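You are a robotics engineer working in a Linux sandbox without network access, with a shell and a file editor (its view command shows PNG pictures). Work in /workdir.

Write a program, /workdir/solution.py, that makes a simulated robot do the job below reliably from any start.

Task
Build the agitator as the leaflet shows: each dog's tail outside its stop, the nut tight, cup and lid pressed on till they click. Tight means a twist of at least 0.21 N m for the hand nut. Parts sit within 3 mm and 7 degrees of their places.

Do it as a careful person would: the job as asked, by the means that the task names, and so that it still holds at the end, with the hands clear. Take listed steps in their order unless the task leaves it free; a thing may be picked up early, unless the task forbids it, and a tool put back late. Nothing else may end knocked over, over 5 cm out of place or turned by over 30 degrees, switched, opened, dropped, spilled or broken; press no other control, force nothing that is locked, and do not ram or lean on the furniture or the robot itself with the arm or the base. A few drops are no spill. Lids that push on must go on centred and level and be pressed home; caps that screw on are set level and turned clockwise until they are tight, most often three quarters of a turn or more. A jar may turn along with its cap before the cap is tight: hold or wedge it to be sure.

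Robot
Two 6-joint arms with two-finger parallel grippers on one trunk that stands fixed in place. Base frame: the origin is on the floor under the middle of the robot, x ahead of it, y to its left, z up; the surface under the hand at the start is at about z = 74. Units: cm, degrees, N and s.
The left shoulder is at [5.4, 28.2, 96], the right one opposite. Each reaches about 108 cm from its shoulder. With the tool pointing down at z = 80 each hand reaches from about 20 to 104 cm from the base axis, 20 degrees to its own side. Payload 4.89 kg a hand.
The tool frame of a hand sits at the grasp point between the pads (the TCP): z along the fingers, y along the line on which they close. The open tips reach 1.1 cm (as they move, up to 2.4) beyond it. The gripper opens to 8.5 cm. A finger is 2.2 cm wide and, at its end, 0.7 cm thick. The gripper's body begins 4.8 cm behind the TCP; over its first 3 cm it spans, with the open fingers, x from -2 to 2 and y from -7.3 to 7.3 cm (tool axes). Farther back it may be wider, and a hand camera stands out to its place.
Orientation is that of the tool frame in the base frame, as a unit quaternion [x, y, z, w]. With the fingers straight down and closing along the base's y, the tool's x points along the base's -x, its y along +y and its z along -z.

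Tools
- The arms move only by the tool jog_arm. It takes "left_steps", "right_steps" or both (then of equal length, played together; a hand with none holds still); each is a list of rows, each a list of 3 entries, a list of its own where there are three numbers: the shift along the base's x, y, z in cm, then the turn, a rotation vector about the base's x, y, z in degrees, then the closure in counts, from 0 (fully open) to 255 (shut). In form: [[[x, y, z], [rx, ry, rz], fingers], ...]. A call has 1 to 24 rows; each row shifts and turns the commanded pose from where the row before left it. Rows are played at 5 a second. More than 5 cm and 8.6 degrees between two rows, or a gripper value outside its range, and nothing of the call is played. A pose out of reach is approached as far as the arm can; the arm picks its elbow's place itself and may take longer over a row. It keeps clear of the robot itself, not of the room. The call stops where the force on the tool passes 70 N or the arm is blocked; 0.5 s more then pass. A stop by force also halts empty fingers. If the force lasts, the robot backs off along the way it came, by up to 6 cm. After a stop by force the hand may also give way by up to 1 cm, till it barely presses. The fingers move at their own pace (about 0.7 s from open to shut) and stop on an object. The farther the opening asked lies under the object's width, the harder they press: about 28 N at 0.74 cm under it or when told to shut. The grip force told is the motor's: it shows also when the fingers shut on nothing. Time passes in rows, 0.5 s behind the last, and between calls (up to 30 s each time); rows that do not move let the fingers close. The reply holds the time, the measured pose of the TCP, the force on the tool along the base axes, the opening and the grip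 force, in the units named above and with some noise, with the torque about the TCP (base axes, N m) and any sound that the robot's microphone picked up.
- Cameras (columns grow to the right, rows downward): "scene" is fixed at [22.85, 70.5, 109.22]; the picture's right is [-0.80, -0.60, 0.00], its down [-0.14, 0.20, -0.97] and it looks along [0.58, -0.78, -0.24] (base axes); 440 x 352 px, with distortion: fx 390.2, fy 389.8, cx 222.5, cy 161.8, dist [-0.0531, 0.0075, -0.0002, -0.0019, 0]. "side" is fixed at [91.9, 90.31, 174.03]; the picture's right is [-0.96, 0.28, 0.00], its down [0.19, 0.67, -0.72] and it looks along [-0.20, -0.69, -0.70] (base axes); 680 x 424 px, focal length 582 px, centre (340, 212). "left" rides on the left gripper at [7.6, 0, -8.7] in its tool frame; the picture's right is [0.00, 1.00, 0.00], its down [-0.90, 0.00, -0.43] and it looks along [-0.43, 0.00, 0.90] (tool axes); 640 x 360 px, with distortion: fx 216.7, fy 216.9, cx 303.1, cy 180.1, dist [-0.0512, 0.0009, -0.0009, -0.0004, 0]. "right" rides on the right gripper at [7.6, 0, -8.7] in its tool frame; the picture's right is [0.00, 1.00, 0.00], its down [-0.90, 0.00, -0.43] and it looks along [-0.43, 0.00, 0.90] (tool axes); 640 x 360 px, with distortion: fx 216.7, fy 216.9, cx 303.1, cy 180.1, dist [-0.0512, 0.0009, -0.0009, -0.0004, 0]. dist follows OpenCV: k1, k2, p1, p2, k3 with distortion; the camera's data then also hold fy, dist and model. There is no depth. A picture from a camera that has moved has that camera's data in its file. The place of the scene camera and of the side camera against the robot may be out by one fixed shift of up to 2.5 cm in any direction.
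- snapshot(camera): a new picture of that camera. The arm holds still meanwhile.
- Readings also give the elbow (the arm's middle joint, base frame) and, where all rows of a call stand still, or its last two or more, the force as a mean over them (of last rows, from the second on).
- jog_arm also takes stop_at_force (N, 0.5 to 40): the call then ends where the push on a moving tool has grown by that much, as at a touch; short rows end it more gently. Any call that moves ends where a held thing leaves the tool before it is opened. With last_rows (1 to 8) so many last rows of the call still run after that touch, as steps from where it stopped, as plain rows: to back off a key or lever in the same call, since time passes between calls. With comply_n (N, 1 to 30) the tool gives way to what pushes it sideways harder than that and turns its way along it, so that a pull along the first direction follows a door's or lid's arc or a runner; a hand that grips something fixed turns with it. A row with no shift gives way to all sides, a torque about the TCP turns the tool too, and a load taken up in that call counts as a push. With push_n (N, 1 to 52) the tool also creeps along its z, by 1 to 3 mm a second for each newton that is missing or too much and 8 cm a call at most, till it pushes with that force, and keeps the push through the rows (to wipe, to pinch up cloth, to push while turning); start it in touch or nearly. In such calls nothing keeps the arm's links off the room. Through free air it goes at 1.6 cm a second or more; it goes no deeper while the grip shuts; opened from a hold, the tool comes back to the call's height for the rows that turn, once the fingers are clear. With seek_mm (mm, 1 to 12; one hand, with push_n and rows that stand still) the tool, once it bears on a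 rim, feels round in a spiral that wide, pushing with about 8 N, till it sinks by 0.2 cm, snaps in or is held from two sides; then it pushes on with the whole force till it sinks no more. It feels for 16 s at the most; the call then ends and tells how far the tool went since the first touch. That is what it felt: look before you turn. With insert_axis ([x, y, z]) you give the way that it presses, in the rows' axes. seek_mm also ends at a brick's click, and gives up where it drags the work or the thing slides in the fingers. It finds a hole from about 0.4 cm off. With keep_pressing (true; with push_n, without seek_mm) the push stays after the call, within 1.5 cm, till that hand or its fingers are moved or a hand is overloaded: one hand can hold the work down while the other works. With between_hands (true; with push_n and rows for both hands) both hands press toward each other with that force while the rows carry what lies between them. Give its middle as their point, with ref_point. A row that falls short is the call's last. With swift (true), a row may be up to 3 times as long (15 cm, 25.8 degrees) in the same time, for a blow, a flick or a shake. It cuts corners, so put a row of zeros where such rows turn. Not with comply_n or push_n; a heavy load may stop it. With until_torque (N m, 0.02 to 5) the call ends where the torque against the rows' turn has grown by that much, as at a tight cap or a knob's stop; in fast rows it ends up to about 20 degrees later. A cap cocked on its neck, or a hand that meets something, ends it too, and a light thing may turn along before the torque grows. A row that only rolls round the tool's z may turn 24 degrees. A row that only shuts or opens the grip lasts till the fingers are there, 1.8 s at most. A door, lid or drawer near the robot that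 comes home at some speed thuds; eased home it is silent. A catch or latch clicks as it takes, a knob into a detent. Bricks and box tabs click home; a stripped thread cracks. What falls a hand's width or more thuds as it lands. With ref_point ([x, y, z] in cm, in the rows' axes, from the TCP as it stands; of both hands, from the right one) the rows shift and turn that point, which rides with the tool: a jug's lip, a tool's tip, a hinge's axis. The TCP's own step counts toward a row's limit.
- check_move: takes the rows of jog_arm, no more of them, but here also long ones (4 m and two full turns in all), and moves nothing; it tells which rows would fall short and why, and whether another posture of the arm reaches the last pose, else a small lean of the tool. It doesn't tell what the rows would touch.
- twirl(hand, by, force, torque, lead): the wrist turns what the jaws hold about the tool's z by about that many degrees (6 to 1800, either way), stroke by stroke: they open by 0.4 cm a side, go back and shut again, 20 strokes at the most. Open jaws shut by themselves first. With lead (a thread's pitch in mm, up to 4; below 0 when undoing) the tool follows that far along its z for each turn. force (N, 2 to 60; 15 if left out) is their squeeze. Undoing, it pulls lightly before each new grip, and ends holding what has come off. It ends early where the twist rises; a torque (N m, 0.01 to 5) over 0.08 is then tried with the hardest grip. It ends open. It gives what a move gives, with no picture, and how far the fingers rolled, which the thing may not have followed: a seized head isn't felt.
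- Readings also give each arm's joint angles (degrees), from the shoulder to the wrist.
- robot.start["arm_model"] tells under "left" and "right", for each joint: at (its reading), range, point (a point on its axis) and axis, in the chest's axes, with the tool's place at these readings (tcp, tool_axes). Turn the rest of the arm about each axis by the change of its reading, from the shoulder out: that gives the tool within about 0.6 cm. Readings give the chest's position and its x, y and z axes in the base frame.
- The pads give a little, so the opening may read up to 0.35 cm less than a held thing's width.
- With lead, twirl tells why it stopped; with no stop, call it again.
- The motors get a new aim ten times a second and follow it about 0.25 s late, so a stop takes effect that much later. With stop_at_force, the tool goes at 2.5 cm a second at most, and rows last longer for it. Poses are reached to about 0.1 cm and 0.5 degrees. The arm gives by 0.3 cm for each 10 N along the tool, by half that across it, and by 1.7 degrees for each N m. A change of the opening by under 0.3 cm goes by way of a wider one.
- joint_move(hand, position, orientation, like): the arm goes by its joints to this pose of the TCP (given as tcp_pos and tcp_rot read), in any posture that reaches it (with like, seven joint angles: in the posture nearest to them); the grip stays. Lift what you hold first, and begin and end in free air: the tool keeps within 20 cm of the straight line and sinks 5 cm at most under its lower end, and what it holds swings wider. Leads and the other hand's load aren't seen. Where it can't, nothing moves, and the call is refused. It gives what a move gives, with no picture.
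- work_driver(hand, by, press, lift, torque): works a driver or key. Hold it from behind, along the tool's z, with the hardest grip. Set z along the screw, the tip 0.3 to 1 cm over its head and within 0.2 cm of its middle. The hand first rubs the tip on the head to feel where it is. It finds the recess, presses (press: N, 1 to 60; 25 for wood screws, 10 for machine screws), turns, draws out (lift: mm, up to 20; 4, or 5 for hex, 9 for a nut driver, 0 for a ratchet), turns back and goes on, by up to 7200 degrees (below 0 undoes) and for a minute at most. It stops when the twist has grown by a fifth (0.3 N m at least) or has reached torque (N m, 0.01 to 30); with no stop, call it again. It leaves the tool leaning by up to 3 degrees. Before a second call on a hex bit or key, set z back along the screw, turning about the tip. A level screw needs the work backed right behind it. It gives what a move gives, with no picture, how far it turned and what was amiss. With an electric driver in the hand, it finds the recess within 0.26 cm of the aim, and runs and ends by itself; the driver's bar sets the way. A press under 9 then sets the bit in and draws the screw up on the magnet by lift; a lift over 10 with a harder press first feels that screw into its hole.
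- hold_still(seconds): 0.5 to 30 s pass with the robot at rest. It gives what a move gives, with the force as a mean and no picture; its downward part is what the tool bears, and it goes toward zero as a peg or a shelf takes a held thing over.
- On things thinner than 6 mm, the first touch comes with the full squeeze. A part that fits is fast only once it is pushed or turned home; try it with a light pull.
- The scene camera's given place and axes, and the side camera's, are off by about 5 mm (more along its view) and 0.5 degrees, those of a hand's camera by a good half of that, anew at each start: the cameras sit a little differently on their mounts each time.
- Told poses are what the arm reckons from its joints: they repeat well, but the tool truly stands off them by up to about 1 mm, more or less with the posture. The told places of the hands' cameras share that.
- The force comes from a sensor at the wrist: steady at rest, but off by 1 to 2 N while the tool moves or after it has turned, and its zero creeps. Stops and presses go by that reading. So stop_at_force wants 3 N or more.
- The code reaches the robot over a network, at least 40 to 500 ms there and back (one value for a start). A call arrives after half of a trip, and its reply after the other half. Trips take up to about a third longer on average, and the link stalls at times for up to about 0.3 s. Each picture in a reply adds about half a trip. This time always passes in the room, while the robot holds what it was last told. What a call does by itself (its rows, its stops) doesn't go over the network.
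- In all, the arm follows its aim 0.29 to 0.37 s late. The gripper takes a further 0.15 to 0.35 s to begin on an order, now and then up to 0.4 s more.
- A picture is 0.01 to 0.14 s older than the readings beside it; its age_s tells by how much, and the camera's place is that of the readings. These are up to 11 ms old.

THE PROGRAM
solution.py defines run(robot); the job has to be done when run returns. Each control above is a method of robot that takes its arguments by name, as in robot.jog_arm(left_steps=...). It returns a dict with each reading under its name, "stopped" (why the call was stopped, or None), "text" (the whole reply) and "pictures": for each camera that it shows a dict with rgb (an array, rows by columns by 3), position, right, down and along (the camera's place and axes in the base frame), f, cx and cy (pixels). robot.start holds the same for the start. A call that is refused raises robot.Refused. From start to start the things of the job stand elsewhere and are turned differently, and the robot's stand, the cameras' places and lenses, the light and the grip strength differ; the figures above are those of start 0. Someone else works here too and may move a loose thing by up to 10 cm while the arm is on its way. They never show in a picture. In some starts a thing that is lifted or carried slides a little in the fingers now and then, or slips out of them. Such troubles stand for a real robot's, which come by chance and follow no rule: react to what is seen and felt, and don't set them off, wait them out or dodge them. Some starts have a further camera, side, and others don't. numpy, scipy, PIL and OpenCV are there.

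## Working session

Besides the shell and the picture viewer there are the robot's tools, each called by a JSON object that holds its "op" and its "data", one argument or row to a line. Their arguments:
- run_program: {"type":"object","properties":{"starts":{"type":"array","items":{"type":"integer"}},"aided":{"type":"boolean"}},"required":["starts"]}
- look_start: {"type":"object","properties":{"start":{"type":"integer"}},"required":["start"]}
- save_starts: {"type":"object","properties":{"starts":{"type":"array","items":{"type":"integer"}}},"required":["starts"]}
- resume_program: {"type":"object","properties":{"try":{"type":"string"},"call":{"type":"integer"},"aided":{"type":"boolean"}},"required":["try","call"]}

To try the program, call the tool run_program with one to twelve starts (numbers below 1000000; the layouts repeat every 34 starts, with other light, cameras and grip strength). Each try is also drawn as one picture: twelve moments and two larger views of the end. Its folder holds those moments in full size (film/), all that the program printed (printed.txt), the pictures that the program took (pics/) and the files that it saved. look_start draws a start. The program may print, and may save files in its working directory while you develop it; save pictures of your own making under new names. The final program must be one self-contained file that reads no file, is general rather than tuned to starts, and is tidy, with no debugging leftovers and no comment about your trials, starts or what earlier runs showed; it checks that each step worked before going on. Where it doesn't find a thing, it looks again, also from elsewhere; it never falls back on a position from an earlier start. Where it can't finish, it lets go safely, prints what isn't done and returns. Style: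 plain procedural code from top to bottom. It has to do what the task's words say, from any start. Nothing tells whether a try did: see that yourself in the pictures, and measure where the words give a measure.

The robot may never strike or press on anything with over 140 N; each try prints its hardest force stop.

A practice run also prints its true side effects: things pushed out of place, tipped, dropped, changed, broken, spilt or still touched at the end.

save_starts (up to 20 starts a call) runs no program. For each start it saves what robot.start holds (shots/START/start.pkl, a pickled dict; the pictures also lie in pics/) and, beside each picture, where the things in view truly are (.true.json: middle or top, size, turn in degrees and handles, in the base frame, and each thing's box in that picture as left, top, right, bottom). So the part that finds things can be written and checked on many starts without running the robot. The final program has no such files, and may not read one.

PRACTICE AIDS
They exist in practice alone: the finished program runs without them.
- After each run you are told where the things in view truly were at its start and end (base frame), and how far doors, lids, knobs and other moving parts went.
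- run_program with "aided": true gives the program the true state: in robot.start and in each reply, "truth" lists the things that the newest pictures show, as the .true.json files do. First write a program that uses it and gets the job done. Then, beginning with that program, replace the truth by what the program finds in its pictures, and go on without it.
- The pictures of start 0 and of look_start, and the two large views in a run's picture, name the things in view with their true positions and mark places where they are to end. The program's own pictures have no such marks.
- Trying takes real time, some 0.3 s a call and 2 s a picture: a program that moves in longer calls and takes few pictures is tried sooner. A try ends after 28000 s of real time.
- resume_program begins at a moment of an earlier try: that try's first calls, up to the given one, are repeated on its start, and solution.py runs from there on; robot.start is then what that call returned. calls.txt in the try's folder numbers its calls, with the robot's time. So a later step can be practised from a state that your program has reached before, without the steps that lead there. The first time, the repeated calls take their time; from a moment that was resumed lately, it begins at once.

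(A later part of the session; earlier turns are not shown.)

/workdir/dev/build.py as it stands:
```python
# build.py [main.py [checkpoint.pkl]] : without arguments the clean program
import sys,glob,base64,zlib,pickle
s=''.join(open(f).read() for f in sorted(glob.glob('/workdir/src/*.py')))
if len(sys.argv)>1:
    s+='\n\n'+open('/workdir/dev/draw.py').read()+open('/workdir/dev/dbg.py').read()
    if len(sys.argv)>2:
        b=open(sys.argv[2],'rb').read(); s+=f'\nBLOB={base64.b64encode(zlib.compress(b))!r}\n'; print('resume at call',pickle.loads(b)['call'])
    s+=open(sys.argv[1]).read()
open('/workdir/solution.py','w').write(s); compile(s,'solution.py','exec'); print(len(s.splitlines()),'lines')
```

```bash
cd /workdir
sed -n '/CHECKPOINT cam$/,$p' runs/010_start0/log.txt | grep -v "look " | cut -c1-200 | sed 's/jog_arm //; s/\[0.0, 0.0, 0.0\]/0/g' | awk 'NR<45 || NR>95' ; ls runs/010_start0/ck*
```

```text
[ 96  174.8] CHECKPOINT cam
[ 96  174.8] dog {'cost': 39.9, 'hand': 'right', 'way': (90, 0, 0.59, 2.38), 'lean': 10, 'pick': 251.8, 'put': 336.7, 'target': 0}
[ 97  181.3]    r 20 [-16.82, -29.97, -17.69] [3.9, 2.7, -107.6] 147  -> [65.75, -33.54, 84.57] F [5.5, -0.1, -0.6] T [0.07, 0.75, -0.1] w 3.64 0.0  
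[ 98  181.3] fit 016 dog table by [0.05, -0.06, -0.0] [0.0, 0.0, -0.2] at [66.32, -33.9, 74.9] [0.0, 0.0] 161.6 agree [0.89, 66.0]  err [0.04, -0.07, -0.0] 0.6 tilt 0
[ 99  182.6]    r 1 [0.05, -0.06, -3.79] [0.1, -0.1, -0.3] 147  -> [65.85, -33.62, 80.77] F [5.6, -0.6, 0.0] T [0.13, 0.77, -0.11] w 3.64 0.1  
[100  182.6] fit 017 dog table by [0.0, 0.01, 0.01] 0 at [66.32, -33.89, 74.91] [0.0, 0.0] 161.6 agree [0.78, 67.0]  err [0.04, -0.06, 0.01] 0.6 tilt 0
[101  185.3]    r 8 [0.0, 0.0, -2.18] 0 147 {'stop_at_force': 6} -> [65.82, -33.61, 78.63] F [-0.6, 0.3, -0.2] T [-0.03, -0.08, 0.02] w 3.64 0.1  
[102  186.9]    r 2 0 0 255  -> [65.82, -33.61, 78.63] F [-0.6, 0.5, 0.0] T [-0.06, -0.09, 0.02] w 2.36 27.7  
[103  188.3]    r 3 [0.0, 0.0, 1.0] 0 255  -> [65.8, -33.61, 79.64] F [0.1, 0.3, -0.9] T [-0.06, 0.02, -0.03] w 2.36 28.3  
[104  188.3] fit 018 dog hand by [0.1, -0.04, 0.0] [0.0, -0.2, -0.1] at [66.42, -33.94, 75.93] [-0.0, -0.1] 161.4 agree [0.76, 39.0]  err [0.04, -0.01, 0.03] 0.4 tilt 0
[105  193.1]    r 18 [14.0, 29.47, 24.27] [-0.1, 0.1, 85.1] 255  -> [79.77, -4.04, 103.92] F [-4.0, 0.0, -0.4] T [-0.04, -0.57, 0.02] w 2.36 27.3  
[106  193.1] fit 019 base table by [0.03, 0.01, 0.01] 0 at [82.83, -3.59, 74.91] [0.0, 0.0] -91.6 agree [0.71, 493.0]  err [0.03, 0.01, 0.01] 0.4 tilt 0
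[106  193.1] fit 019 cam built by [0.01, 0.01, -0.0] [0.0, 0.0, -0.0] at [82.82, -3.56, 93.99] [0.0, 0.0] 179.7 agree [0.64, 204.0]  err [-0.08, 0.04, 0.09] 0.7 tilt 0
[106  193.1] fit 019 dog hand by [-0.11, 0.01, -0.01] [0.0, -0.2, 0.8] at [80.03, -3.45, 100.19] [0.1, 0.1] -112.7 agree [0.74, 41.0]  err [-0.05, 0.08, 0.09] 1.3 tilt 0
[107  194.7]    r 1 [0.18, -0.09, 0.0] [-0.1, -0.1, -0.6] 255  -> [79.95, -4.21, 103.93] F [-3.7, 0.4, -0.1] T [-0.1, -0.53, 0.0] w 2.36 27.9  
[108  197.3]    r 9 [0.0, 0.0, -4.15] 0 255 {'stop_at_force': 6} -> [79.95, -4.17, 99.83] F [-0.1, -0.5, 0.2] T [0.08, 0.0, 0.03] w 2.36 27.5  
[108  197.3] CHECKPOINT dog_over
[109  197.3] fit 020 base table by [0.01, 0.02, 0.02] [0.0, 0.0, -0.1] at [82.84, -3.57, 74.92] [0.0, 0.0] -91.7 agree [0.75, 361.0]  err [0.04, 0.03, 0.02] 0.3 tilt 0
[109  197.3] fit 020 cam built by [0.01, 0.0, -0.01] [0.0, 0.0, 0.1] at [82.84, -3.53, 94.0] [0.0, 0.0] 179.8 agree [0.67, 99.0]  err [-0.06, 0.07, 0.1] 0.8 tilt 0
[109  197.3] fit 020 dog hand by [0.02, -0.01, 0.0] [0.2, 0.4, -0.3] at [80.24, -3.59, 96.1] [0.3, 0.4] -113.7 agree [0.86, 41.0]  err [-0.04, 0.04, 0.1] 0.3 tilt 0
[110  199.0]    r 1 [-0.03, 0.08, -0.13] [-0.3, -0.4, 0.4] 255  -> [79.93, -4.19, 99.65] F [-0.1, -0.2, -0.1] T [0.02, 0.0, 0.02] w 2.36 28.3  
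[111  200.0]    r 1 [-0.0, 0.07, 0.03] [-0.1, 0.1, -0.1] 255  -> [79.88, -4.09, 99.65] F [0.1, 0.4, 0.0] T [-0.05, 0.02, 0.01] w 2.36 28.1  
[112  201.0]    r 1 [0.03, 0.0, 0.03] [-0.1, 0.1, -0.1] 255  -> [79.94, -4.03, 99.67] F [0.1, -0.3, 0.2] T [0.05, 0.01, 0.02] w 2.36 28.0  
[113  202.0]    r 1 [-0.01, -0.04, 0.02] [0.1, -0.1, -0.1] 255  -> [79.93, -4.04, 99.67] F [-0.1, -0.3, -0.1] T [0.03, -0.03, 0.03] w 2.36 27.9  
[114  204.7]    r 9 [0.0, 0.0, -0.87] 0 255 {'stop_at_force': 4} -> [79.91, -4.06, 98.86] F [0.1, 0.2, 0.0] T [-0.01, 0.01, 0.01] w 2.36 27.3  
[114  204.7] inserted 20.21
[115  208.1]    r 12 [0.0, 0.0, -1.11] 0 255 {'stop_at_force': 4} -> [79.94, -4.07, 98.02] F [-0.2, -0.2, 0.7] T [0.03, -0.05, 0.01] w 2.36 27.5 STOP stopped in row 12 (right han
[115  208.1] seat 19.37
[116  209.7]    r 2 0 0 167  -> [79.94, -4.06, 98.03] F [-0.4, -0.1, -0.3] T [0.01, -0.07, 0.01] w 2.96 0.1  
[117  210.9]    r 2 [0.0, 0.0, 5.0] 0 167  -> [79.95, -4.06, 102.98] F [-0.5, -0.1, -0.2] T [0.0, -0.09, -0.02] w 2.96 0.1  
[118  210.9] fit 021 base table by [-0.03, -0.01, -0.0] [0.0, 0.0, -0.2] at [82.81, -3.58, 74.92] [0.0, 0.0] -92.0 agree [0.71, 568.0]  err [0.01, 0.02, 0.02] 0.0 tilt 0
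[118  210.9] fit 021 dog built by [-0.01, 0.03, -0.02] [0.0, 0.0, -1.7] at [80.21, -3.49, 94.4] [0.0, 0.0] -115.1 agree [0.63, 66.0]  err [-0.07, 0.04, 0.1] -1.1 tilt 0
[118  210.9] [('base', [82.8, -3.6, 86.8], -92.0, 0, [74.9, 98.7]), ('dog', [80.1, -4.1, 95.2], 179.0, 0, [94.3, 96.1]), ('dog', [72.5, -41.2, 75.8], -54.0, 0, [74.9, 76.7]), ('dog', [69.5, -34.5, 75.
[118  210.9] CHECKPOINT dog0
[118  210.9] dog {'cost': 28.3, 'hand': 'right', 'way': (-90, 0, -0.59, 2.38), 'lean': 20, 'pick': -31.8, 'put': 336.5, 'target': 2}
[119  216.0]    r 14 [-10.61, -30.33, -18.32] [-4.1, -8.7, -8.4] 147  -> [69.28, -34.39, 84.67] F [0.4, 0.3, -0.3] T [-0.04, 0.06, -0.03] w 3.56 0.0  
[120  216.0] fit 022 dog table by [0.03, 0.04, -0.0] [0.0, 0.0, -0.7] at [69.28, -34.99, 74.9] [0.0, 0.0] 57.5 agree [0.89, 67.0]  err [0.05, 0.05, -0.0] 0.5 tilt 0
[121  217.4]    r 1 [0.1, 0.04, -3.82] [-0.2, -0.2, -0.5] 147  -> [69.41, -34.4, 80.88] F [0.3, 0.2, -0.6] T [-0.05, 0.01, -0.02] w 3.56 0.1  
[122  217.4] fit 023 dog table by [0.0, 0.0, 0.02] [0.0, 0.0, 0.4] at [69.29, -34.98, 74.92] [0.0, 0.0] 57.9 agree [0.82, 67.0]  err [0.05, 0.05, 0.02] 0.9 tilt 0
[123  220.1]    r 8 [0.0, 0.0, -2.21] 0 147 {'stop_at_force': 6} -> [69.4, -34.4, 78.67] F [0.5, -0.1, 0.4] T [0.02, 0.1, -0.01] w 3.56 0.0  
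[124  221.7]    r 2 0 0 255  -> [69.4, -34.39, 78.65] F [0.0, 0.1, 0.3] T [-0.01, 0.0, 0.0] w 2.36 27.1  
[125  223.1]    r 3 [0.0, 0.0, 1.0] 0 255  -> [69.38, -34.39, 79.6] F [-0.2, 0.0, -0.5] T [-0.02, -0.03, -0.02] w 2.36 28.0  
[126  223.1] fit 024 dog hand by [0.08, -0.02, -0.01] [-0.1, -0.4, 0.3] at [69.33, -35.03, 75.86] [-0.2, -0.4] 57.7 agree [0.78, 46.0]  err [0.1, -0.0, -0.04] 0.7 tilt 0
[127  227.7]    r 16 [16.0, 31.45, 24.36] [0.2, 0.4, 9.1] 255  -> [85.39, -2.97, 103.96] F [-0.5, -0.1, -0.4] T [-0.01, -0.09, 0.0] w 2.36 27.7  
[161  282.5]    r 2 0 0 167  -> [82.16, -0.73, 97.79] F [0.0, -0.1, -0.1] T [0.03, 0.01, -0.02] w 2.96 0.1  
[162  283.7]    r 2 [0.0, 0.0, 5.0] 0 167  -> [82.09, -0.77, 102.76] F [-0.5, -0.2, -0.8] T [0.06, -0.06, -0.05] w 2.96 0.0  
[163  283.7] fit 033 base table by [0.03, -0.03, 0.0] [0.0, 0.0, 1.6] at [82.78, -3.64, 74.9] [0.0, 0.0] -90.0 agree [0.58, 712.0]  err [-0.02, -0.04, 0.0] 2.0 tilt 0
[163  283.7] fit 033 dog built by [0.01, -0.01, 0.0] [0.0, 0.0, -0.6] at [82.67, -1.01, 94.41] [0.0, 0.0] 157.9 agree [0.59, 67.0]  err [-0.1, -0.03, 0.11] 1.9 tilt 0
[163  283.7] [('base', [82.8, -3.6, 86.8], -92.0, 0, [74.9, 98.7]), ('dog', [80.1, -4.2, 95.2], -178.0, 0, [94.3, 96.1]), ('dog', [82.2, -0.8, 95.2], 89.0, 0, [94.3, 96.1]), ('dog', [85.5, -3.0, 95.2]
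[163  283.7] CHECKPOINT dog2
[163  283.7] dog {'cost': 21.9, 'hand': 'right', 'way': (90, 0, 0.59, 2.38), 'lean': 15, 'pick': -36.6, 'put': 68.6, 'target': 1}
[164  289.2]    r 19 [0.63, -46.14, -18.13] [0.3, -0.3, -103.1] 147  -> [82.81, -46.91, 84.67] F [5.4, -0.1, -0.6] T [0.08, 0.72, -0.08] w 3.56 0.0  
[165  289.2] fit 034 dog table by [0.08, 0.02, -0.0] [0.0, 0.0, -0.6] at [83.31, -46.53, 74.9] [0.0, 0.0] -127.2 agree [0.94, 66.0]  err [-0.0, -0.04, -0.0] 0.8 tilt 0
[166  290.5]    r 1 [-0.01, 0.03, -3.84] [-0.3, 0.2, -0.5] 147  -> [82.85, -46.94, 80.81] F [5.1, -0.4, -0.5] T [0.12, 0.68, -0.08] w 3.56 0.0  
[167  290.5] fit 035 dog table by [0.01, -0.01, -0.03] [0.0, 0.0, -0.2] at [83.32, -46.54, 74.87] [0.0, 0.0] -127.3 agree [0.78, 67.0]  err [0.01, -0.05, -0.03] 0.7 tilt 0
[168  293.1]    r 8 [0.0, 0.0, -2.21] 0 147 {'stop_at_force': 6} -> [82.84, -46.92, 78.62] F [0.3, 0.1, -0.2] T [-0.01, 0.04, -0.01] w 3.56 0.0  
[169  295.0]    r 2 0 0 255  -> [82.84, -46.92, 78.63] F [0.3, 0.2, 0.3] T [-0.04, 0.04, -0.02] w 2.36 27.4  
[170  296.4]    r 3 [0.0, 0.0, 1.0] 0 255  -> [82.85, -46.92, 79.55] F [-0.1, 0.3, -0.8] T [-0.07, -0.03, -0.03] w 2.36 27.9  
[171  296.4] fit 036 dog hand by [0.08, 0.06, 0.01] [0.5, 0.0, 0.1] at [83.41, -46.49, 75.8] [0.5, 0.0] -127.0 agree [0.84, 42.0]  err [0.1, 0.0, 0.0] -0.0 tilt 1
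[172  301.5]    r 20 [0.5, 40.29, 24.41] [-0.2, -0.3, 105.8] 255  -> [83.32, -6.6, 104.03] F [-5.1, 0.2, 0.0] T [-0.1, -0.72, -0.21] w 2.36 28.1  
[173  301.5] fit 037 base table by [0.02, 0.02, -0.03] [0.0, 0.0, -1.2] at [82.8, -3.62, 74.87] [0.0, 0.0] -91.2 agree [0.67, 627.0]  err [-0.0, -0.02, -0.03] 0.8 tilt 0
[173  301.5] fit 037 cam built by [0.02, 0.01, 0.0] [0.0, 0.0, -0.5] at [82.77, -3.58, 93.94] [0.0, 0.0] 180.0 agree [0.63, 161.0]  err [-0.03, 0.02, 0.04] -1.0 tilt 0
[173  301.5] fit 037 dog hand by [-0.0, 0.06, -0.12] [0.7, 0.3, 0.9] at [82.78, -6.09, 100.16] [1.0, 0.2] -20.2 agree [0.79, 43.0]  err [-0.04, 0.16, -0.14] 0.8 tilt 1
[174  303.2]    r 1 [-0.04, -0.04, 0.01] [-1.0, -0.1, -2.8] 255  -> [83.3, -6.6, 104.05] F [-5.1, -0.1, -0.2] T [-0.04, -0.71, -0.2] w 2.36 27.2  
[175  305.8]    r 9 [0.0, 0.0, -4.15] 0 255 {'stop_at_force': 6} -> [83.3, -6.63, 99.89] F [-0.3, 0.0, 0.5] T [-0.01, -0.03, 0.01] w 2.36 28.0  
[175  305.8] CHECKPOINT dog1_over
[176  305.8] fit 038 base table by [-0.02, -0.0, 0.0] [0.0, 0.0, -0.2] at [82.78, -3.62, 74.88] [0.0, 0.0] -91.4 agree [0.7, 464.0]  err [-0.02, -0.02, -0.02] 0.6 tilt 0
[176  305.8] fit 038 cam built by [0.0, -0.01, -0.0] [0.0, 0.0, -0.6] at [82.76, -3.59, 93.94] [0.0, 0.0] 179.2 agree [0.69, 66.0]  err [-0.04, 0.01, 0.04] -1.8 tilt 0
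[176  305.8] fit 038 dog hand by [-0.05, -0.02, 0.01] [-0.7, 0.7, -0.8] at [82.73, -6.17, 96.02] [-0.6, 0.9] -23.7 agree [0.7, 43.0]  err [0.0, 0.15, -0.18] 0.3 tilt 0
[177  307.4]    r 1 [-0.07, -0.05, -0.09] [0.6, -0.9, -0.0] 255  -> [83.18, -6.69, 99.79] F [-0.4, 0.8, 0.1] T [-0.11, -0.05, -0.02] w 2.36 27.4  
[178  308.4]    r 1 [0.03, 0.01, 0.0] [0.3, 0.1, -0.1] 255  -> [83.28, -6.66, 99.79] F [-0.3, 0.5, 0.2] T [-0.08, -0.03, -0.01] w 2.36 28.0  
[179  309.4]    r 1 [-0.04, -0.01, 0.0] [-0.0, -0.1, -0.0] 255  -> [83.22, -6.7, 99.81] F [-0.2, 0.7, 0.4] T [-0.11, -0.02, -0.01] w 2.36 28.0  
[180  312.4]    r 10 [0.0, 0.0, -0.92] 0 255 {'stop_at_force': 4} -> [83.19, -6.74, 99.16] F [0.1, 0.0, 0.9] T [0.04, 0.02, 0.01] w 2.36 28.6 STOP stopped in row 10 (right hand):
[181  313.4]    r 1 [0.0, 0.0, 0.63] 0 255  -> [83.18, -6.72, 99.79] F [-0.1, -0.2, -0.3] T [0.05, -0.01, -0.02] w 2.36 27.7  
[182  314.5]    r 1 [0.05, 0.04, 0.01] [-0.0, -0.2, -0.1] 255  -> [83.26, -6.67, 99.78] F [-0.1, -0.4, -0.1] T [0.07, 0.0, 0.0] w 2.36 27.6  
[183  317.3]    r 9 [0.0, 0.0, -0.89] 0 255 {'stop_at_force': 4} -> [83.27, -6.62, 99.1] F [0.1, 0.9, 1.2] T [-0.03, 0.01, 0.01] w 2.36 27.6 STOP stopped in row 9 (right hand): t
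[184  318.3]    r 1 [0.0, 0.0, 0.69] 0 255  -> [83.28, -6.65, 99.75] F [-0.3, 0.5, -0.5] T [-0.06, -0.05, -0.03] w 2.36 28.0  
[185  319.3]    r 1 [-0.05, -0.08, 0.05] [-0.0, -0.2, -0.1] 255  -> [83.2, -6.72, 99.79] F [0.2, 0.7, -0.6] T [-0.1, 0.01, 0.0] w 2.36 27.8  
[186  322.1]    r 9 [0.0, 0.0, -0.89] 0 255 {'stop_at_force': 4} -> [83.22, -6.78, 99.18] F [-0.4, -0.1, 0.9] T [0.03, -0.04, 0.01] w 2.36 27.9 STOP stopped in row 9 (right hand)
[187  323.2]    r 1 [0.0, 0.0, 0.62] 0 255  -> [83.21, -6.79, 99.82] F [-0.3, -0.3, -0.3] T [0.05, -0.05, -0.01] w 2.36 27.2  
[188  323.2] fit 039 base table by [0.01, -0.03, 0.04] [0.0, 0.0, -0.2] at [82.79, -3.65, 74.92] [0.0, 0.0] -91.6 agree [0.72, 461.0]  err [-0.01, -0.05, 0.02] 0.4 tilt 0
[188  323.2] fit 039 cam built by [0.01, 0.03, 0.0] [0.0, 0.0, 0.3] at [82.78, -3.59, 93.98] [0.0, 0.0] 179.3 agree [0.68, 61.0]  err [-0.02, 0.01, 0.08] 0.3 tilt 0
[188  323.2] fit 039 dog hand by [-0.0, -0.03, 0.01] [-0.4, 0.3, 0.3] at [82.72, -6.32, 95.96] [-0.4, 0.0] -23.7 agree [0.81, 43.0]  err [-0.01, 0.1, -0.14] 0.3 tilt 1
[189  324.7]    r 1 [0.06, 0.16, 0.01] [0.4, -0.0, -0.0] 255  -> [83.27, -6.57, 99.81] F [-0.4, -0.5, 0.1] T [0.07, -0.05, 0.01] w 2.36 28.0  
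[190  325.8]    r 1 [0.0, -0.04, 0.01] [0.3, -0.0, -0.0] 255  -> [83.3, -6.63, 99.8] F [-0.1, -0.5, 0.1] T [0.07, 0.0, 0.02] w 2.36 27.6  
[191  328.4]    r 9 [0.0, 0.0, -0.87] 0 255 {'stop_at_force': 4} -> [83.31, -6.62, 98.93] F [-0.6, 0.8, 0.4] T [0.0, -0.04, -0.01] w 2.36 28.2  
[191  328.4] inserted 20.16
[192  331.4]    r 11 [0.0, 0.0, -1.05] 0 255 {'stop_at_force': 4} -> [83.28, -6.61, 97.97] F [-0.1, -0.3, 3.2] T [0.11, 0.08, 0.01] w 2.36 27.2  
[192  331.4] seat 19.2
[193  332.8]    r 2 0 0 167  -> [83.29, -6.59, 97.79] F [0.4, -0.3, -0.4] T [0.06, 0.04, 0.02] w 2.96 0.1  
[194  334.0]    r 2 [0.0, 0.0, 5.0] 0 167  -> [83.24, -6.63, 102.78] F [0.2, -0.3, -0.6] T [0.06, 0.02, -0.01] w 2.96 0.1  
[195  334.0] fit 040 base table by [0.04, -0.04, -0.02] [0.0, 0.0, -0.3] at [82.82, -3.7, 74.9] [0.0, 0.0] -91.9 agree [0.67, 694.0]  err [0.02, -0.1, -0.0] 0.1 tilt 0
[195  334.0] fit 040 dog built by [-0.03, -0.04, -0.03] [0.0, 0.0, -1.3] at [82.73, -6.27, 94.37] [0.0, 0.0] -25.4 agree [0.69, 67.0]  err [-0.1, -0.06, 0.07] -0.4 tilt 0
[195  334.0] [('base', [82.8, -3.6, 86.8], -92.0, 0, [74.9, 98.7]), ('dog', [80.1, -4.1, 95.2], 180.0, 0, [94.3, 96.1]), ('dog', [82.4, -0.9, 95.2], 88.0, 0, [94.3, 96.1]), ('dog', [85.6, -3.1, 95.2],
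[195  334.0] CHECKPOINT dog3
runs/010_start0/ck_auger.pkl
runs/010_start0/ck_auger_over.pkl
runs/010_start0/ck_cam.pkl
runs/010_start0/ck_cam_over.pkl
runs/010_start0/ck_dog0.pkl
runs/010_start0/ck_dog1.pkl
runs/010_start0/ck_dog1_over.pkl
runs/010_start0/ck_dog2.pkl
runs/010_start0/ck_dog2_over.pkl
runs/010_start0/ck_dog3.pkl
runs/010_start0/ck_dog3_over.pkl
runs/010_start0/ck_dog_over.pkl
```

```bash
cd /workdir && ls && wc -l src/*.py dev/*.py && cat src/a_model.py
```

```text
crop.py
dev
lay.py
m.png
m2.png
mont.py
pics
runs
shots
solution.py
src
start0
  159 src/a_model.py
  234 src/b_vision.py
  193 src/c_arm.py
   86 src/d_plan.py
  139 src/f_steps.py
    9 dev/build.py
   78 dev/dbg.py
   29 dev/draw.py
   33 dev/m1.py
   19 dev/m2.py
   42 dev/m3.py
   17 dev/m4.py
   66 dev/met.py
    8 dev/off.py
   33 dev/r.py
   16 dev/r1.py
   28 dev/rlib.py
   18 dev/t1.py
   12 dev/t2.py
   28 dev/t3.py
    7 dev/t4.py
   12 dev/vl.py
   16 dev/x1.py
   51 dev/xlib.py
 1333 total
"""Builds the agitator: ring, auger, cam, four dogs, disc, nut, cup and lid."""
import cv2
import numpy as np
from scipy.spatial.transform import Rotation

UP = np.array([0.0, 0.0, 1.0])
FLIP = np.diag([-1.0, 1.0, -1.0])
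HANDS = ("left", "right")
state = {}


class Trouble(Exception):
    """A step did not work."""


# ---------------------------------------------------------------- geometry

def turn(vector):
    return Rotation.from_rotvec(vector, degrees=True).as_matrix()


def turn_z(angle):
    c, s = np.cos(np.radians(angle)), np.sin(np.radians(angle))
    return np.array([[c, -s, 0.0], [s, c, 0.0], [0.0, 0.0, 1.0]])


def turn_vector(matrix):
    return Rotation.from_matrix(matrix).as_rotvec(degrees=True)


def wrap(angle, period=360.0):
    return (angle + period / 2) % period - period / 2


def bearing(vector):
    return float(np.degrees(np.arctan2(vector[1], vector[0])))


def flat_distance(a, b):
    return float(np.hypot(a[0] - b[0], a[1] - b[1]))


def yaw_of(matrix):
    return bearing([matrix[0, 0] + matrix[1, 1], matrix[1, 0] - matrix[0, 1]])


def tilt_of(matrix):
    return float(np.degrees(np.arccos(min(1.0, matrix[2, 2]))))


def tool_rotation(heading, lean):
    """Fingers down, their tips leaning towards the heading; the camera is then behind them."""
    return turn_z(heading) @ turn([0.0, -lean, 0.0]) @ FLIP


# ---------------------------------------------------------------- shapes (cm)

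def circle(radius, x=0.0, y=0.0, start=0.0, end=360.0):
    """Points of an outline and their outward normals; a radius below 0 makes a hole."""
    count = int(np.clip(abs(radius) * 20, 10, 72))
    angles = np.radians(np.linspace(start, end, count, endpoint=False))
    normals = np.stack([np.cos(angles), np.sin(angles)], 1)
    return np.array([x, y]) + abs(radius) * normals, np.sign(radius) * normals


def polyline(corners, spacing=0.25):
    points, normals = [], []
    for a, b in zip(np.array(corners[:-1]), np.array(corners[1:])):
        length = np.linalg.norm(b - a)
        count = int(length / spacing) + 2
        points.append(np.linspace(a, b, count))
        normals.append(np.tile([(b - a)[1] / length, -(b - a)[0] / length], (count, 1)))
    return np.vstack(points), np.vstack(normals)


def square(half):
    corners = [(half, half), (-half, half), (-half, -half), (half, -half), (half, half)]
    return polyline(corners if half > 0 else corners[::-1])


def quarters(points):
    return [np.array(points) @ turn_z(90 * k).T for k in range(4)]


PIN_RADIUS, PIN_TOP, PLATE_TOP, DOG_HEIGHT, TAIL_ANGLE = 2.6, 1.55, 0.4, 1.8, 67.0
PINS = quarters([PIN_RADIUS, 0.0, 0.0])
HEAD = circle(0.6, start=48, end=325)
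TAIL = polyline([(0.45, -0.42), (1.78, -0.155), (1.78, 0.155), (0.45, 0.42)], 0.2)
FINS = [line @ turn_z(45).T for side in (-0.25, 0.25)
        for ends in ([(3.4, side, 8.53), (5.8, side, 6.29)], [(6.3, side, 5.87), (10.2, side, 2.93)])
        for line in quarters(ends)]

# walls: (outline, top, bottom or None); lines: straight edges;
# solids, and bulk that the camera can see past: upright tubes (x, y, inner radius, outer radius, bottom, top)
SHAPES = {
    "base": dict(
        walls=[(circle(11.18), 0.45, None), (circle(3.0), 9.6, None), (circle(1.69), 18.85, 9.6),
               (square(0.68), 20.2, 19.1), (circle(0.385), 23.65, 20.25)],
        lines=FINS,
        solids=[(0, 0, 0, 11.18, 0, 0.45), (0, 0, 0, 3.0, 0, 9.6), (0, 0, 0, 1.69, 9.6, 18.85),
                (0, 0, 0, 0.68, 18.85, 20.2), (0, 0, 0, 0.385, 20.2, 23.8)],
        bulk=[(0, 0, 0, r, 0, top) for r, top in ((11.2, 3.5), (9.5, 5.0), (7.5, 7.0), (5.0, 9.0), (1.69, 19.1))]),
    "ring": dict(
        walls=[(circle(2.88), 0.85, 0.0), (circle(-1.81), 0.85, 0.0)],
        solids=[(0, 0, 1.81, 2.88, 0, 0.85)]),
    "auger": dict(
        walls=[(circle(4.38), 9.65, 8.2), (circle(-4.0), 9.65, 8.5), (circle(-1.73), 8.5, None)],
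        solids=[(0, 0, 4.0, 4.38, 8.5, 9.65), (0, 0, 1.73, 4.38, 8.2, 8.5), (0, 0, 1.73, 3.3, 0, 8.2)],
        bulk=[(0, 0, 0, 4.55, 0, 8.0)]),
    "cam": dict(
        walls=[(circle(3.79), PLATE_TOP, 0.0), (square(1.045), 1.4, PLATE_TOP), (square(-0.74), 1.4, None)]
        + [(circle(0.19, x, y), PIN_TOP, PLATE_TOP) for x, y, _ in PINS],
        solids=[(0, 0, 0, 3.79, 0, PLATE_TOP), (0, 0, 0, 1.045, PLATE_TOP, 1.4)]
        + [(x, y, 0, 0.19, PLATE_TOP, PIN_TOP) for x, y, _ in PINS]),
    "dog": dict(
        walls=[((np.vstack([HEAD[0], TAIL[0]]), np.vstack([HEAD[1], TAIL[1]])), DOG_HEIGHT, 0.0),
               (circle(-0.245), DOG_HEIGHT, None)],
        solids=[(x, 0, 0, r, 0, DOG_HEIGHT) for x, r in ((0, 0.6), (0.7, 0.36), (1.2, 0.26), (1.6, 0.18))]),
    "disc": dict(
        walls=[(circle(3.69), 1.0, None), (circle(1.25), 2.15, 1.0), (circle(-0.41), 2.18, None)],
        solids=[(0, 0, 0, 3.69, 0.7, 1.0), (0, 0, 0, 1.25, 1.0, 2.15)]),
    "nut": dict(
        walls=[(circle(1.39), 1.5, 0.0), (circle(-0.4), 1.5, None)],
        solids=[(0, 0, 0, 1.39, 0, 1.5)]),
    "cup": dict(
        walls=[(circle(4.73), 8.45, 0.0), (circle(-4.41), 8.45, 5.4)],
        solids=[(0, 0, 4.41, 4.73, 0, 8.45), (0, 0, 0, 4.73, 5.0, 5.4)]),
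    "lid": dict(
        walls=[(circle(4.745), 0.88, None), (circle(1.3), 2.3, 0.88)],
        solids=[(0, 0, 0, 4.745, 0.5, 0.88), (0, 0, 0, 1.3, 0.88, 2.3)]),
    "leaflet": dict(
        walls=[], solids=[],
        lines=[np.array(ends) for ends in ([(0, -21, 0), (0, 21, 0)], [(0, -21, 0), (9.65, -21, 26.5)],
                                           [(0, 21, 0), (9.65, 21, 26.5)])]),
}


def new_thing(kind, position, yaw=0.0):
    """A thing's position is the middle of its underside; a dog's x axis runs along its tail."""
    state["named"] = state.get("named", 0) + 1
    return dict(name=state["named"], kind=kind, pos=np.array(position, float), rot=turn_z(yaw), place="table")


def fingertip(width):
    """How far the fingertips stand beyond the TCP at this opening."""
    return float(np.sqrt(33.05 - (width / 2 - 0.57) ** 2) - 3.29)


def gripper_pieces(width):
    """Convex pieces of the gripper: a polygon in the tool's y and z, and a half width along x."""
    a, t = width / 2, fingertip(width)
    knee_y, knee_z = 6.3 + 0.07 * width, -6.3 - 0.28 * width
    side = [([(a, t), (a + 0.72, t), (a + 0.72, t - 3.75), (a, t - 3.75)], 1.1),
            ([(a + 0.7, t - 1.5), (a + 1.15, t - 1.5), (a + 1.4, t - 4.2), (a + 0.7, t - 4.2)], 1.3),
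            ([(a + 0.1, t - 3.9), (a + 1.3, t - 4.0), (a + 3.1, t - 4.7), (a + 3.1, t - 5.4), (a + 0.1, t - 5.0)], 1.2),
            ([(a + 0.1, t - 4.9), (a + 1.3, t - 4.9), (2.0, -7.7), (0.7, -7.7)], 1.95),
            ([(a + 3.1, t - 4.9), (a + 1.5, t - 5.0), (knee_y - 2.2, knee_z), (knee_y, knee_z)], 1.0)]
    pieces = [(np.array(corners) * [sign, 1], half) for corners, half in side for sign in (1, -1)]
    return pieces + [(np.array([(-3.0, -5.9), (3.0, -5.9), (3.6, -8.0), (-3.6, -8.0)]), 3.2)]
```

```bash
cd /workdir && cat src/b_vision.py
```

```text
# ---------------------------------------------------------------- pictures

def make_view(picture, hand):
    image = cv2.GaussianBlur(picture["rgb"].astype(np.float32), (0, 0), 0.7)
    gx, gy = (cv2.Sobel(image, -1, *order, scale=0.125) for order in ((1, 0), (0, 1)))
    power = (gx * gx + gy * gy).sum(2)
    noise = float(np.median(power)) + 0.05
    grain = np.dstack([(gx * gx - gy * gy).sum(2), 2 * (gx * gy).sum(2)]) / (power + 8 * noise)[..., None]
    view = dict(hand=hand, image=image, grain=grain, noise=np.sqrt(noise), lens=picture,
                pos=np.array(picture["position"], float),
                rot=np.array([picture["right"], picture["down"], picture["along"]], float).T,
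                tool=tool_pose(hand), width=opening(hand))
    view["free"] = finger_mask(view)
    return view


def camera_pose(view):
    error = state["camera_error"][view["hand"]]
    return view["pos"] + view["rot"] @ error[:3], view["rot"] @ turn(error[3:])


def to_pixels(view, local):
    lens = view["lens"]
    depth = np.maximum(local[..., 2], 0.5)
    x, y = np.clip(local[..., 0] / depth, -2.3, 2.3), np.clip(local[..., 1] / depth, -1.4, 1.4)
    k1, k2, p1, p2, k3 = map(float, lens.get("dist", [0] * 5))
    r = x * x + y * y
    scale = 1 + r * (k1 + r * (k2 + r * k3))
    return np.stack([lens["f"] * (x * scale + 2 * p1 * x * y + p2 * (r + 2 * x * x)) + lens["cx"],
                     lens.get("fy", lens["f"]) * (y * scale + p1 * (r + 2 * y * y) + 2 * p2 * x * y) + lens["cy"]], -1)


def project(view, points):
    position, rotation = camera_pose(view)
    return to_pixels(view, (points - position) @ rotation)


def sample(image, pixels, method=cv2.INTER_LINEAR):
    return cv2.remap(image, pixels.astype(np.float32), None, method)


def finger_mask(view):
    """1 where the picture shows the room, 0 on the gripper and at the border."""
    position, rotation = view["tool"]
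    free = np.zeros(view["image"].shape[:2], np.uint8)
    free[1:-1, 1:-1] = 1
    for corners, half in gripper_pieces(view["width"]):
        points = np.array([(x, y, z) for x in (-half, half) for y, z in corners])
        pixels = project(view, position + points @ rotation.T)
        cv2.fillConvexPoly(free, cv2.convexHull(np.round(pixels).astype(np.int32)), 0)
    return cv2.erode(free, np.ones((7, 7), np.uint8)).astype(np.float32)


def model_edges(kind, eye):
    """Points and directions of the edges that face an eye, in the thing's own frame."""
    points, directions = [], []

    def add_line(a, b, spacing):
        count = int(np.clip(np.linalg.norm(b - a) / spacing, 2, 20))
        points.append(a + np.outer((np.arange(count) + 1) / (count + 1), b - a))
        directions.append(np.tile((b - a) / np.linalg.norm(b - a), (count, 1)))

    for (outline, normals), top, bottom in SHAPES[kind]["walls"]:
        facing = ((eye[:2] - outline) * normals).sum(1)
        along = np.stack([-normals[:, 1], normals[:, 0], 0 * facing], 1)
        rims = [(top, (facing > 0) | (eye[2] > top))] + ([] if bottom is None else [(bottom, facing > 0)])
        for height, shown in rims:
            points.append(np.insert(outline[shown], 2, height, axis=1))
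            directions.append(along[shown])
        if bottom is not None:
            for i in np.flatnonzero((facing > 0) != np.roll(facing > 0, 1)):
                spot = outline[i] + (outline[i - 1] - outline[i]) * facing[i] / (facing[i] - facing[i - 1])
                add_line(np.append(spot, bottom), np.append(spot, top), 0.3)
    for a, b in SHAPES[kind].get("lines", []):
        add_line(a, b, 0.8)
    return np.vstack(points), np.vstack(directions)


def hidden(points, eye, things):
    """Which points lie behind one of the things."""
    result = np.zeros(len(points), bool)
    for thing in things:
        start = (points - thing["pos"]) @ thing["rot"]
        ray = (eye - points) @ thing["rot"]
        rise = np.where(abs(ray[:, 2]) < 1e-6, 1e-6, ray[:, 2])
        for x, y, inner, outer, bottom, top in SHAPES[thing["kind"]]["solids"]:
            ends = np.clip([(bottom + 0.03 - start[:, 2]) / rise, (top - 0.03 - start[:, 2]) / rise], 0, 1)
            enter, leave = ends.min(0), ends.max(0)
            offset = start[:, :2] - (x, y)
            nearest = np.clip(-(offset * ray[:, :2]).sum(1) / (ray[:, :2] ** 2).sum(1).clip(1e-9), enter, leave)
            radii = [np.hypot(*(offset + s[:, None] * ray[:, :2]).T) for s in (nearest, enter, leave)]
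            result |= (leave > enter) & (radii[0] < outer - 0.04) & (np.maximum(*radii[1:]) > inner + 0.04)
    return result


def visible_edges(view, group):
    """The edges of a group of things that a view should show, in the base frame."""
    eye = camera_pose(view)[0]
    points, directions = [], []
    for thing in group:
        p, d = model_edges(thing["kind"], (eye - thing["pos"]) @ thing["rot"])
        points.append(thing["pos"] + p @ thing["rot"].T)
        directions.append(d @ thing["rot"].T)
    points, directions = np.vstack(points), np.vstack(directions)
    others = [t for t in state["things"] if t["place"] != "lost" and all(t["name"] != g["name"] for g in group)]
    shown = sample(view["free"], project(view, points)[None])[0] > 0.9
    shown &= ~hidden(points, eye, list(group) + others)
    return points[shown], directions[shown]


def pixel_normals(view, points, directions):
    pixels = project(view, points)
    along = project(view, points + 0.02 * directions) - pixels
    along /= np.linalg.norm(along, axis=1).clip(1e-9)[:, None]
    return pixels, np.stack([-along[:, 1], along[:, 0]], 1)


def find_edges(view, pixels, normals, reach):
    """How far along each normal the best edge lies (pixels), and how clear it is (0 to 1)."""
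    steps = np.arange(-reach - 1, reach + 1.01, 0.25)
    line = pixels[:, None] + steps[None, :, None] * normals[:, None]
    along = normals[:, None, ::-1] * [1, -1]
    profile = sum(sample(view["image"], line + k * along, cv2.INTER_CUBIC) for k in (-0.9, 0, 0.9)) / 3
    slope = np.linalg.norm(profile[:, 4:] - profile[:, :-4], axis=2)
    steps = steps[3:-3]
    peaks = (slope[:, 1:-1] >= slope[:, 2:]) & (slope[:, 1:-1] >= slope[:, :-2])
    merit = np.sqrt(slope[:, 1:-1]) * peaks * np.exp(-0.5 * (steps / reach) ** 2)
    best, rows = merit.argmax(1), np.arange(len(pixels))
    before, peak, after = (slope[rows, best + k] for k in range(3))
    offsets = steps[best] + 0.25 * np.clip(0.5 * (before - after) / np.minimum(before - 2 * peak + after, -1e-6), -1, 1)
    return offsets, (merit.max(1) > 0) * peak ** 3 / (peak ** 3 + (3.5 * view["noise"]) ** 3)


def pivot_of(group):
    """A group turns about its first member, a held part about the place where it is gripped."""
    return group[0]["pos"] + (group[0]["rot"] @ group[0]["grip"] if group[0]["place"] == "hand" else 0)


def displace(group, change):
    """Shifts (cm) and turns (degrees) a group of things."""
    pivot, rotation = pivot_of(group), turn(change[3:])
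    for thing in group:
        thing["pos"] = pivot + change[:3] + rotation @ (thing["pos"] - pivot)
        thing["rot"] = rotation @ thing["rot"]


def fit(views, groups, freedom, reaches=(3, 2, 1.5, 1.5), camera_freedom=(0,) * 6):
    """Moves the groups, and the camera on its mount, until their edges lie on those in the views.

    The freedoms are the expected errors: three in cm and three in degrees."""
    spread = np.concatenate([np.tile(freedom, len(groups)), camera_freedom]).astype(float)
    total = np.zeros(len(spread))
    for reach in reaches:
        rows, offsets, clarity = [np.zeros((0, len(spread)))], [[]], [[]]
        for view in views:
            eye, axes = camera_pose(view)
            for k, group in enumerate(groups):
                points, directions = visible_edges(view, group)
                if len(points) < 6:
                    continue
                pixels, normals = pixel_normals(view, points, directions)
                local = (points - eye) @ axes
                slope = np.stack([((to_pixels(view, local + 0.01 * axis) - pixels) * normals).sum(1) / 0.01
                                  for axis in np.eye(3)], 1)
                row = np.zeros((len(points), len(spread)))
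                row[:, 6 * k:6 * k + 3] = slope @ axes.T
                row[:, 6 * k + 3:6 * k + 6] = np.radians(np.cross(points - pivot_of(group), slope @ axes.T))
                row[:, -6:] = np.hstack([-slope, np.radians(np.cross(slope, local))])
                offset, clear = find_edges(view, pixels, normals, reach)
                rows.append(row * spread)
                offsets.append(offset)
                clarity.append(clear)
        rows, offsets, clarity = np.vstack(rows), np.concatenate(offsets), np.concatenate(clarity)
        step = np.zeros(len(spread))
        for _ in range(6):
            weights = clarity / (1 + ((offsets - rows @ step) / (0.3 * reach)) ** 2)
            step = np.linalg.solve(rows.T @ (rows * weights[:, None]) + np.eye(len(spread)),
                                   rows.T @ (weights * offsets) - total)
        total += step
        for k, group in enumerate(groups):
            displace(group, (step * spread)[6 * k:6 * k + 6])
        state["camera_error"][views[0]["hand"]] += (step * spread)[-6:]


def agreement(view, group):
    """The share of a group's expected edges that the view shows, and how many were expected."""
    points, directions = visible_edges(view, group)
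    if len(points) < 6:
        return 0.0, 0
    offsets, clarity = find_edges(view, *pixel_normals(view, points, directions), 2.5)
    return float(np.mean(clarity * np.exp(-0.5 * (offsets / 0.7) ** 2))), len(points)


def scan(views, group, changes):
    """A rough score for each of many small changes of a group's pose."""
    pivot, score, count = pivot_of(group), np.zeros(len(changes)), 15
    rotations = turn(changes[:, 3:]).transpose(0, 2, 1) if changes[:, 3:].any() else np.eye(3)
    for view in views:
        points, directions = (a[::1 + len(a) // 90] for a in visible_edges(view, group))
        if len(points) < 6:
            continue
        normals = pixel_normals(view, points, directions)[1]
        wanted = np.stack([normals[:, 0] ** 2 - normals[:, 1] ** 2, 2 * normals.prod(1)], 1)
        eye, axes = camera_pose(view)
        local = (points - pivot) @ (rotations @ axes) + ((pivot - eye + changes[:, :3]) @ axes)[:, None]
        pixels = to_pixels(view, local.astype(np.float32))
        score += ((sample(view["grain"], pixels) * wanted).sum(2) * sample(view["free"], pixels)).sum(1)
        count += len(points)
    return score / count


def level_grid(span, spacing):
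    steps = np.arange(-round(span / spacing), round(span / spacing) + 1) * spacing
    return np.array([(x, y, 0, 0, 0, 0) for x in steps for y in steps], float)


def follow(view, group, changes, freedom, tries=1):
    """Fits a group from where it was expected and from the likeliest changes; keeps the best."""
    score, starts = scan([view], group, changes), [np.zeros(6)]
    scale = np.ptp(changes, axis=0).clip(1e-6)
    for _ in range(tries):
        starts.append(changes[score.argmax()])
        score[np.linalg.norm((changes - starts[-1]) / scale, axis=1) < 0.25] = -1
    results = []
    for start in starts:
        trial = [dict(thing) for thing in group]
        displace(trial, start)
        fit([view], [trial], freedom)
        results.append((agreement(view, trial)[0] - 0.02 * start.any(), trial))
    for thing, found in zip(group, max(results, key=lambda result: result[0])[1]):
        thing.update(found)
    return agreement(view, group)[0]
```

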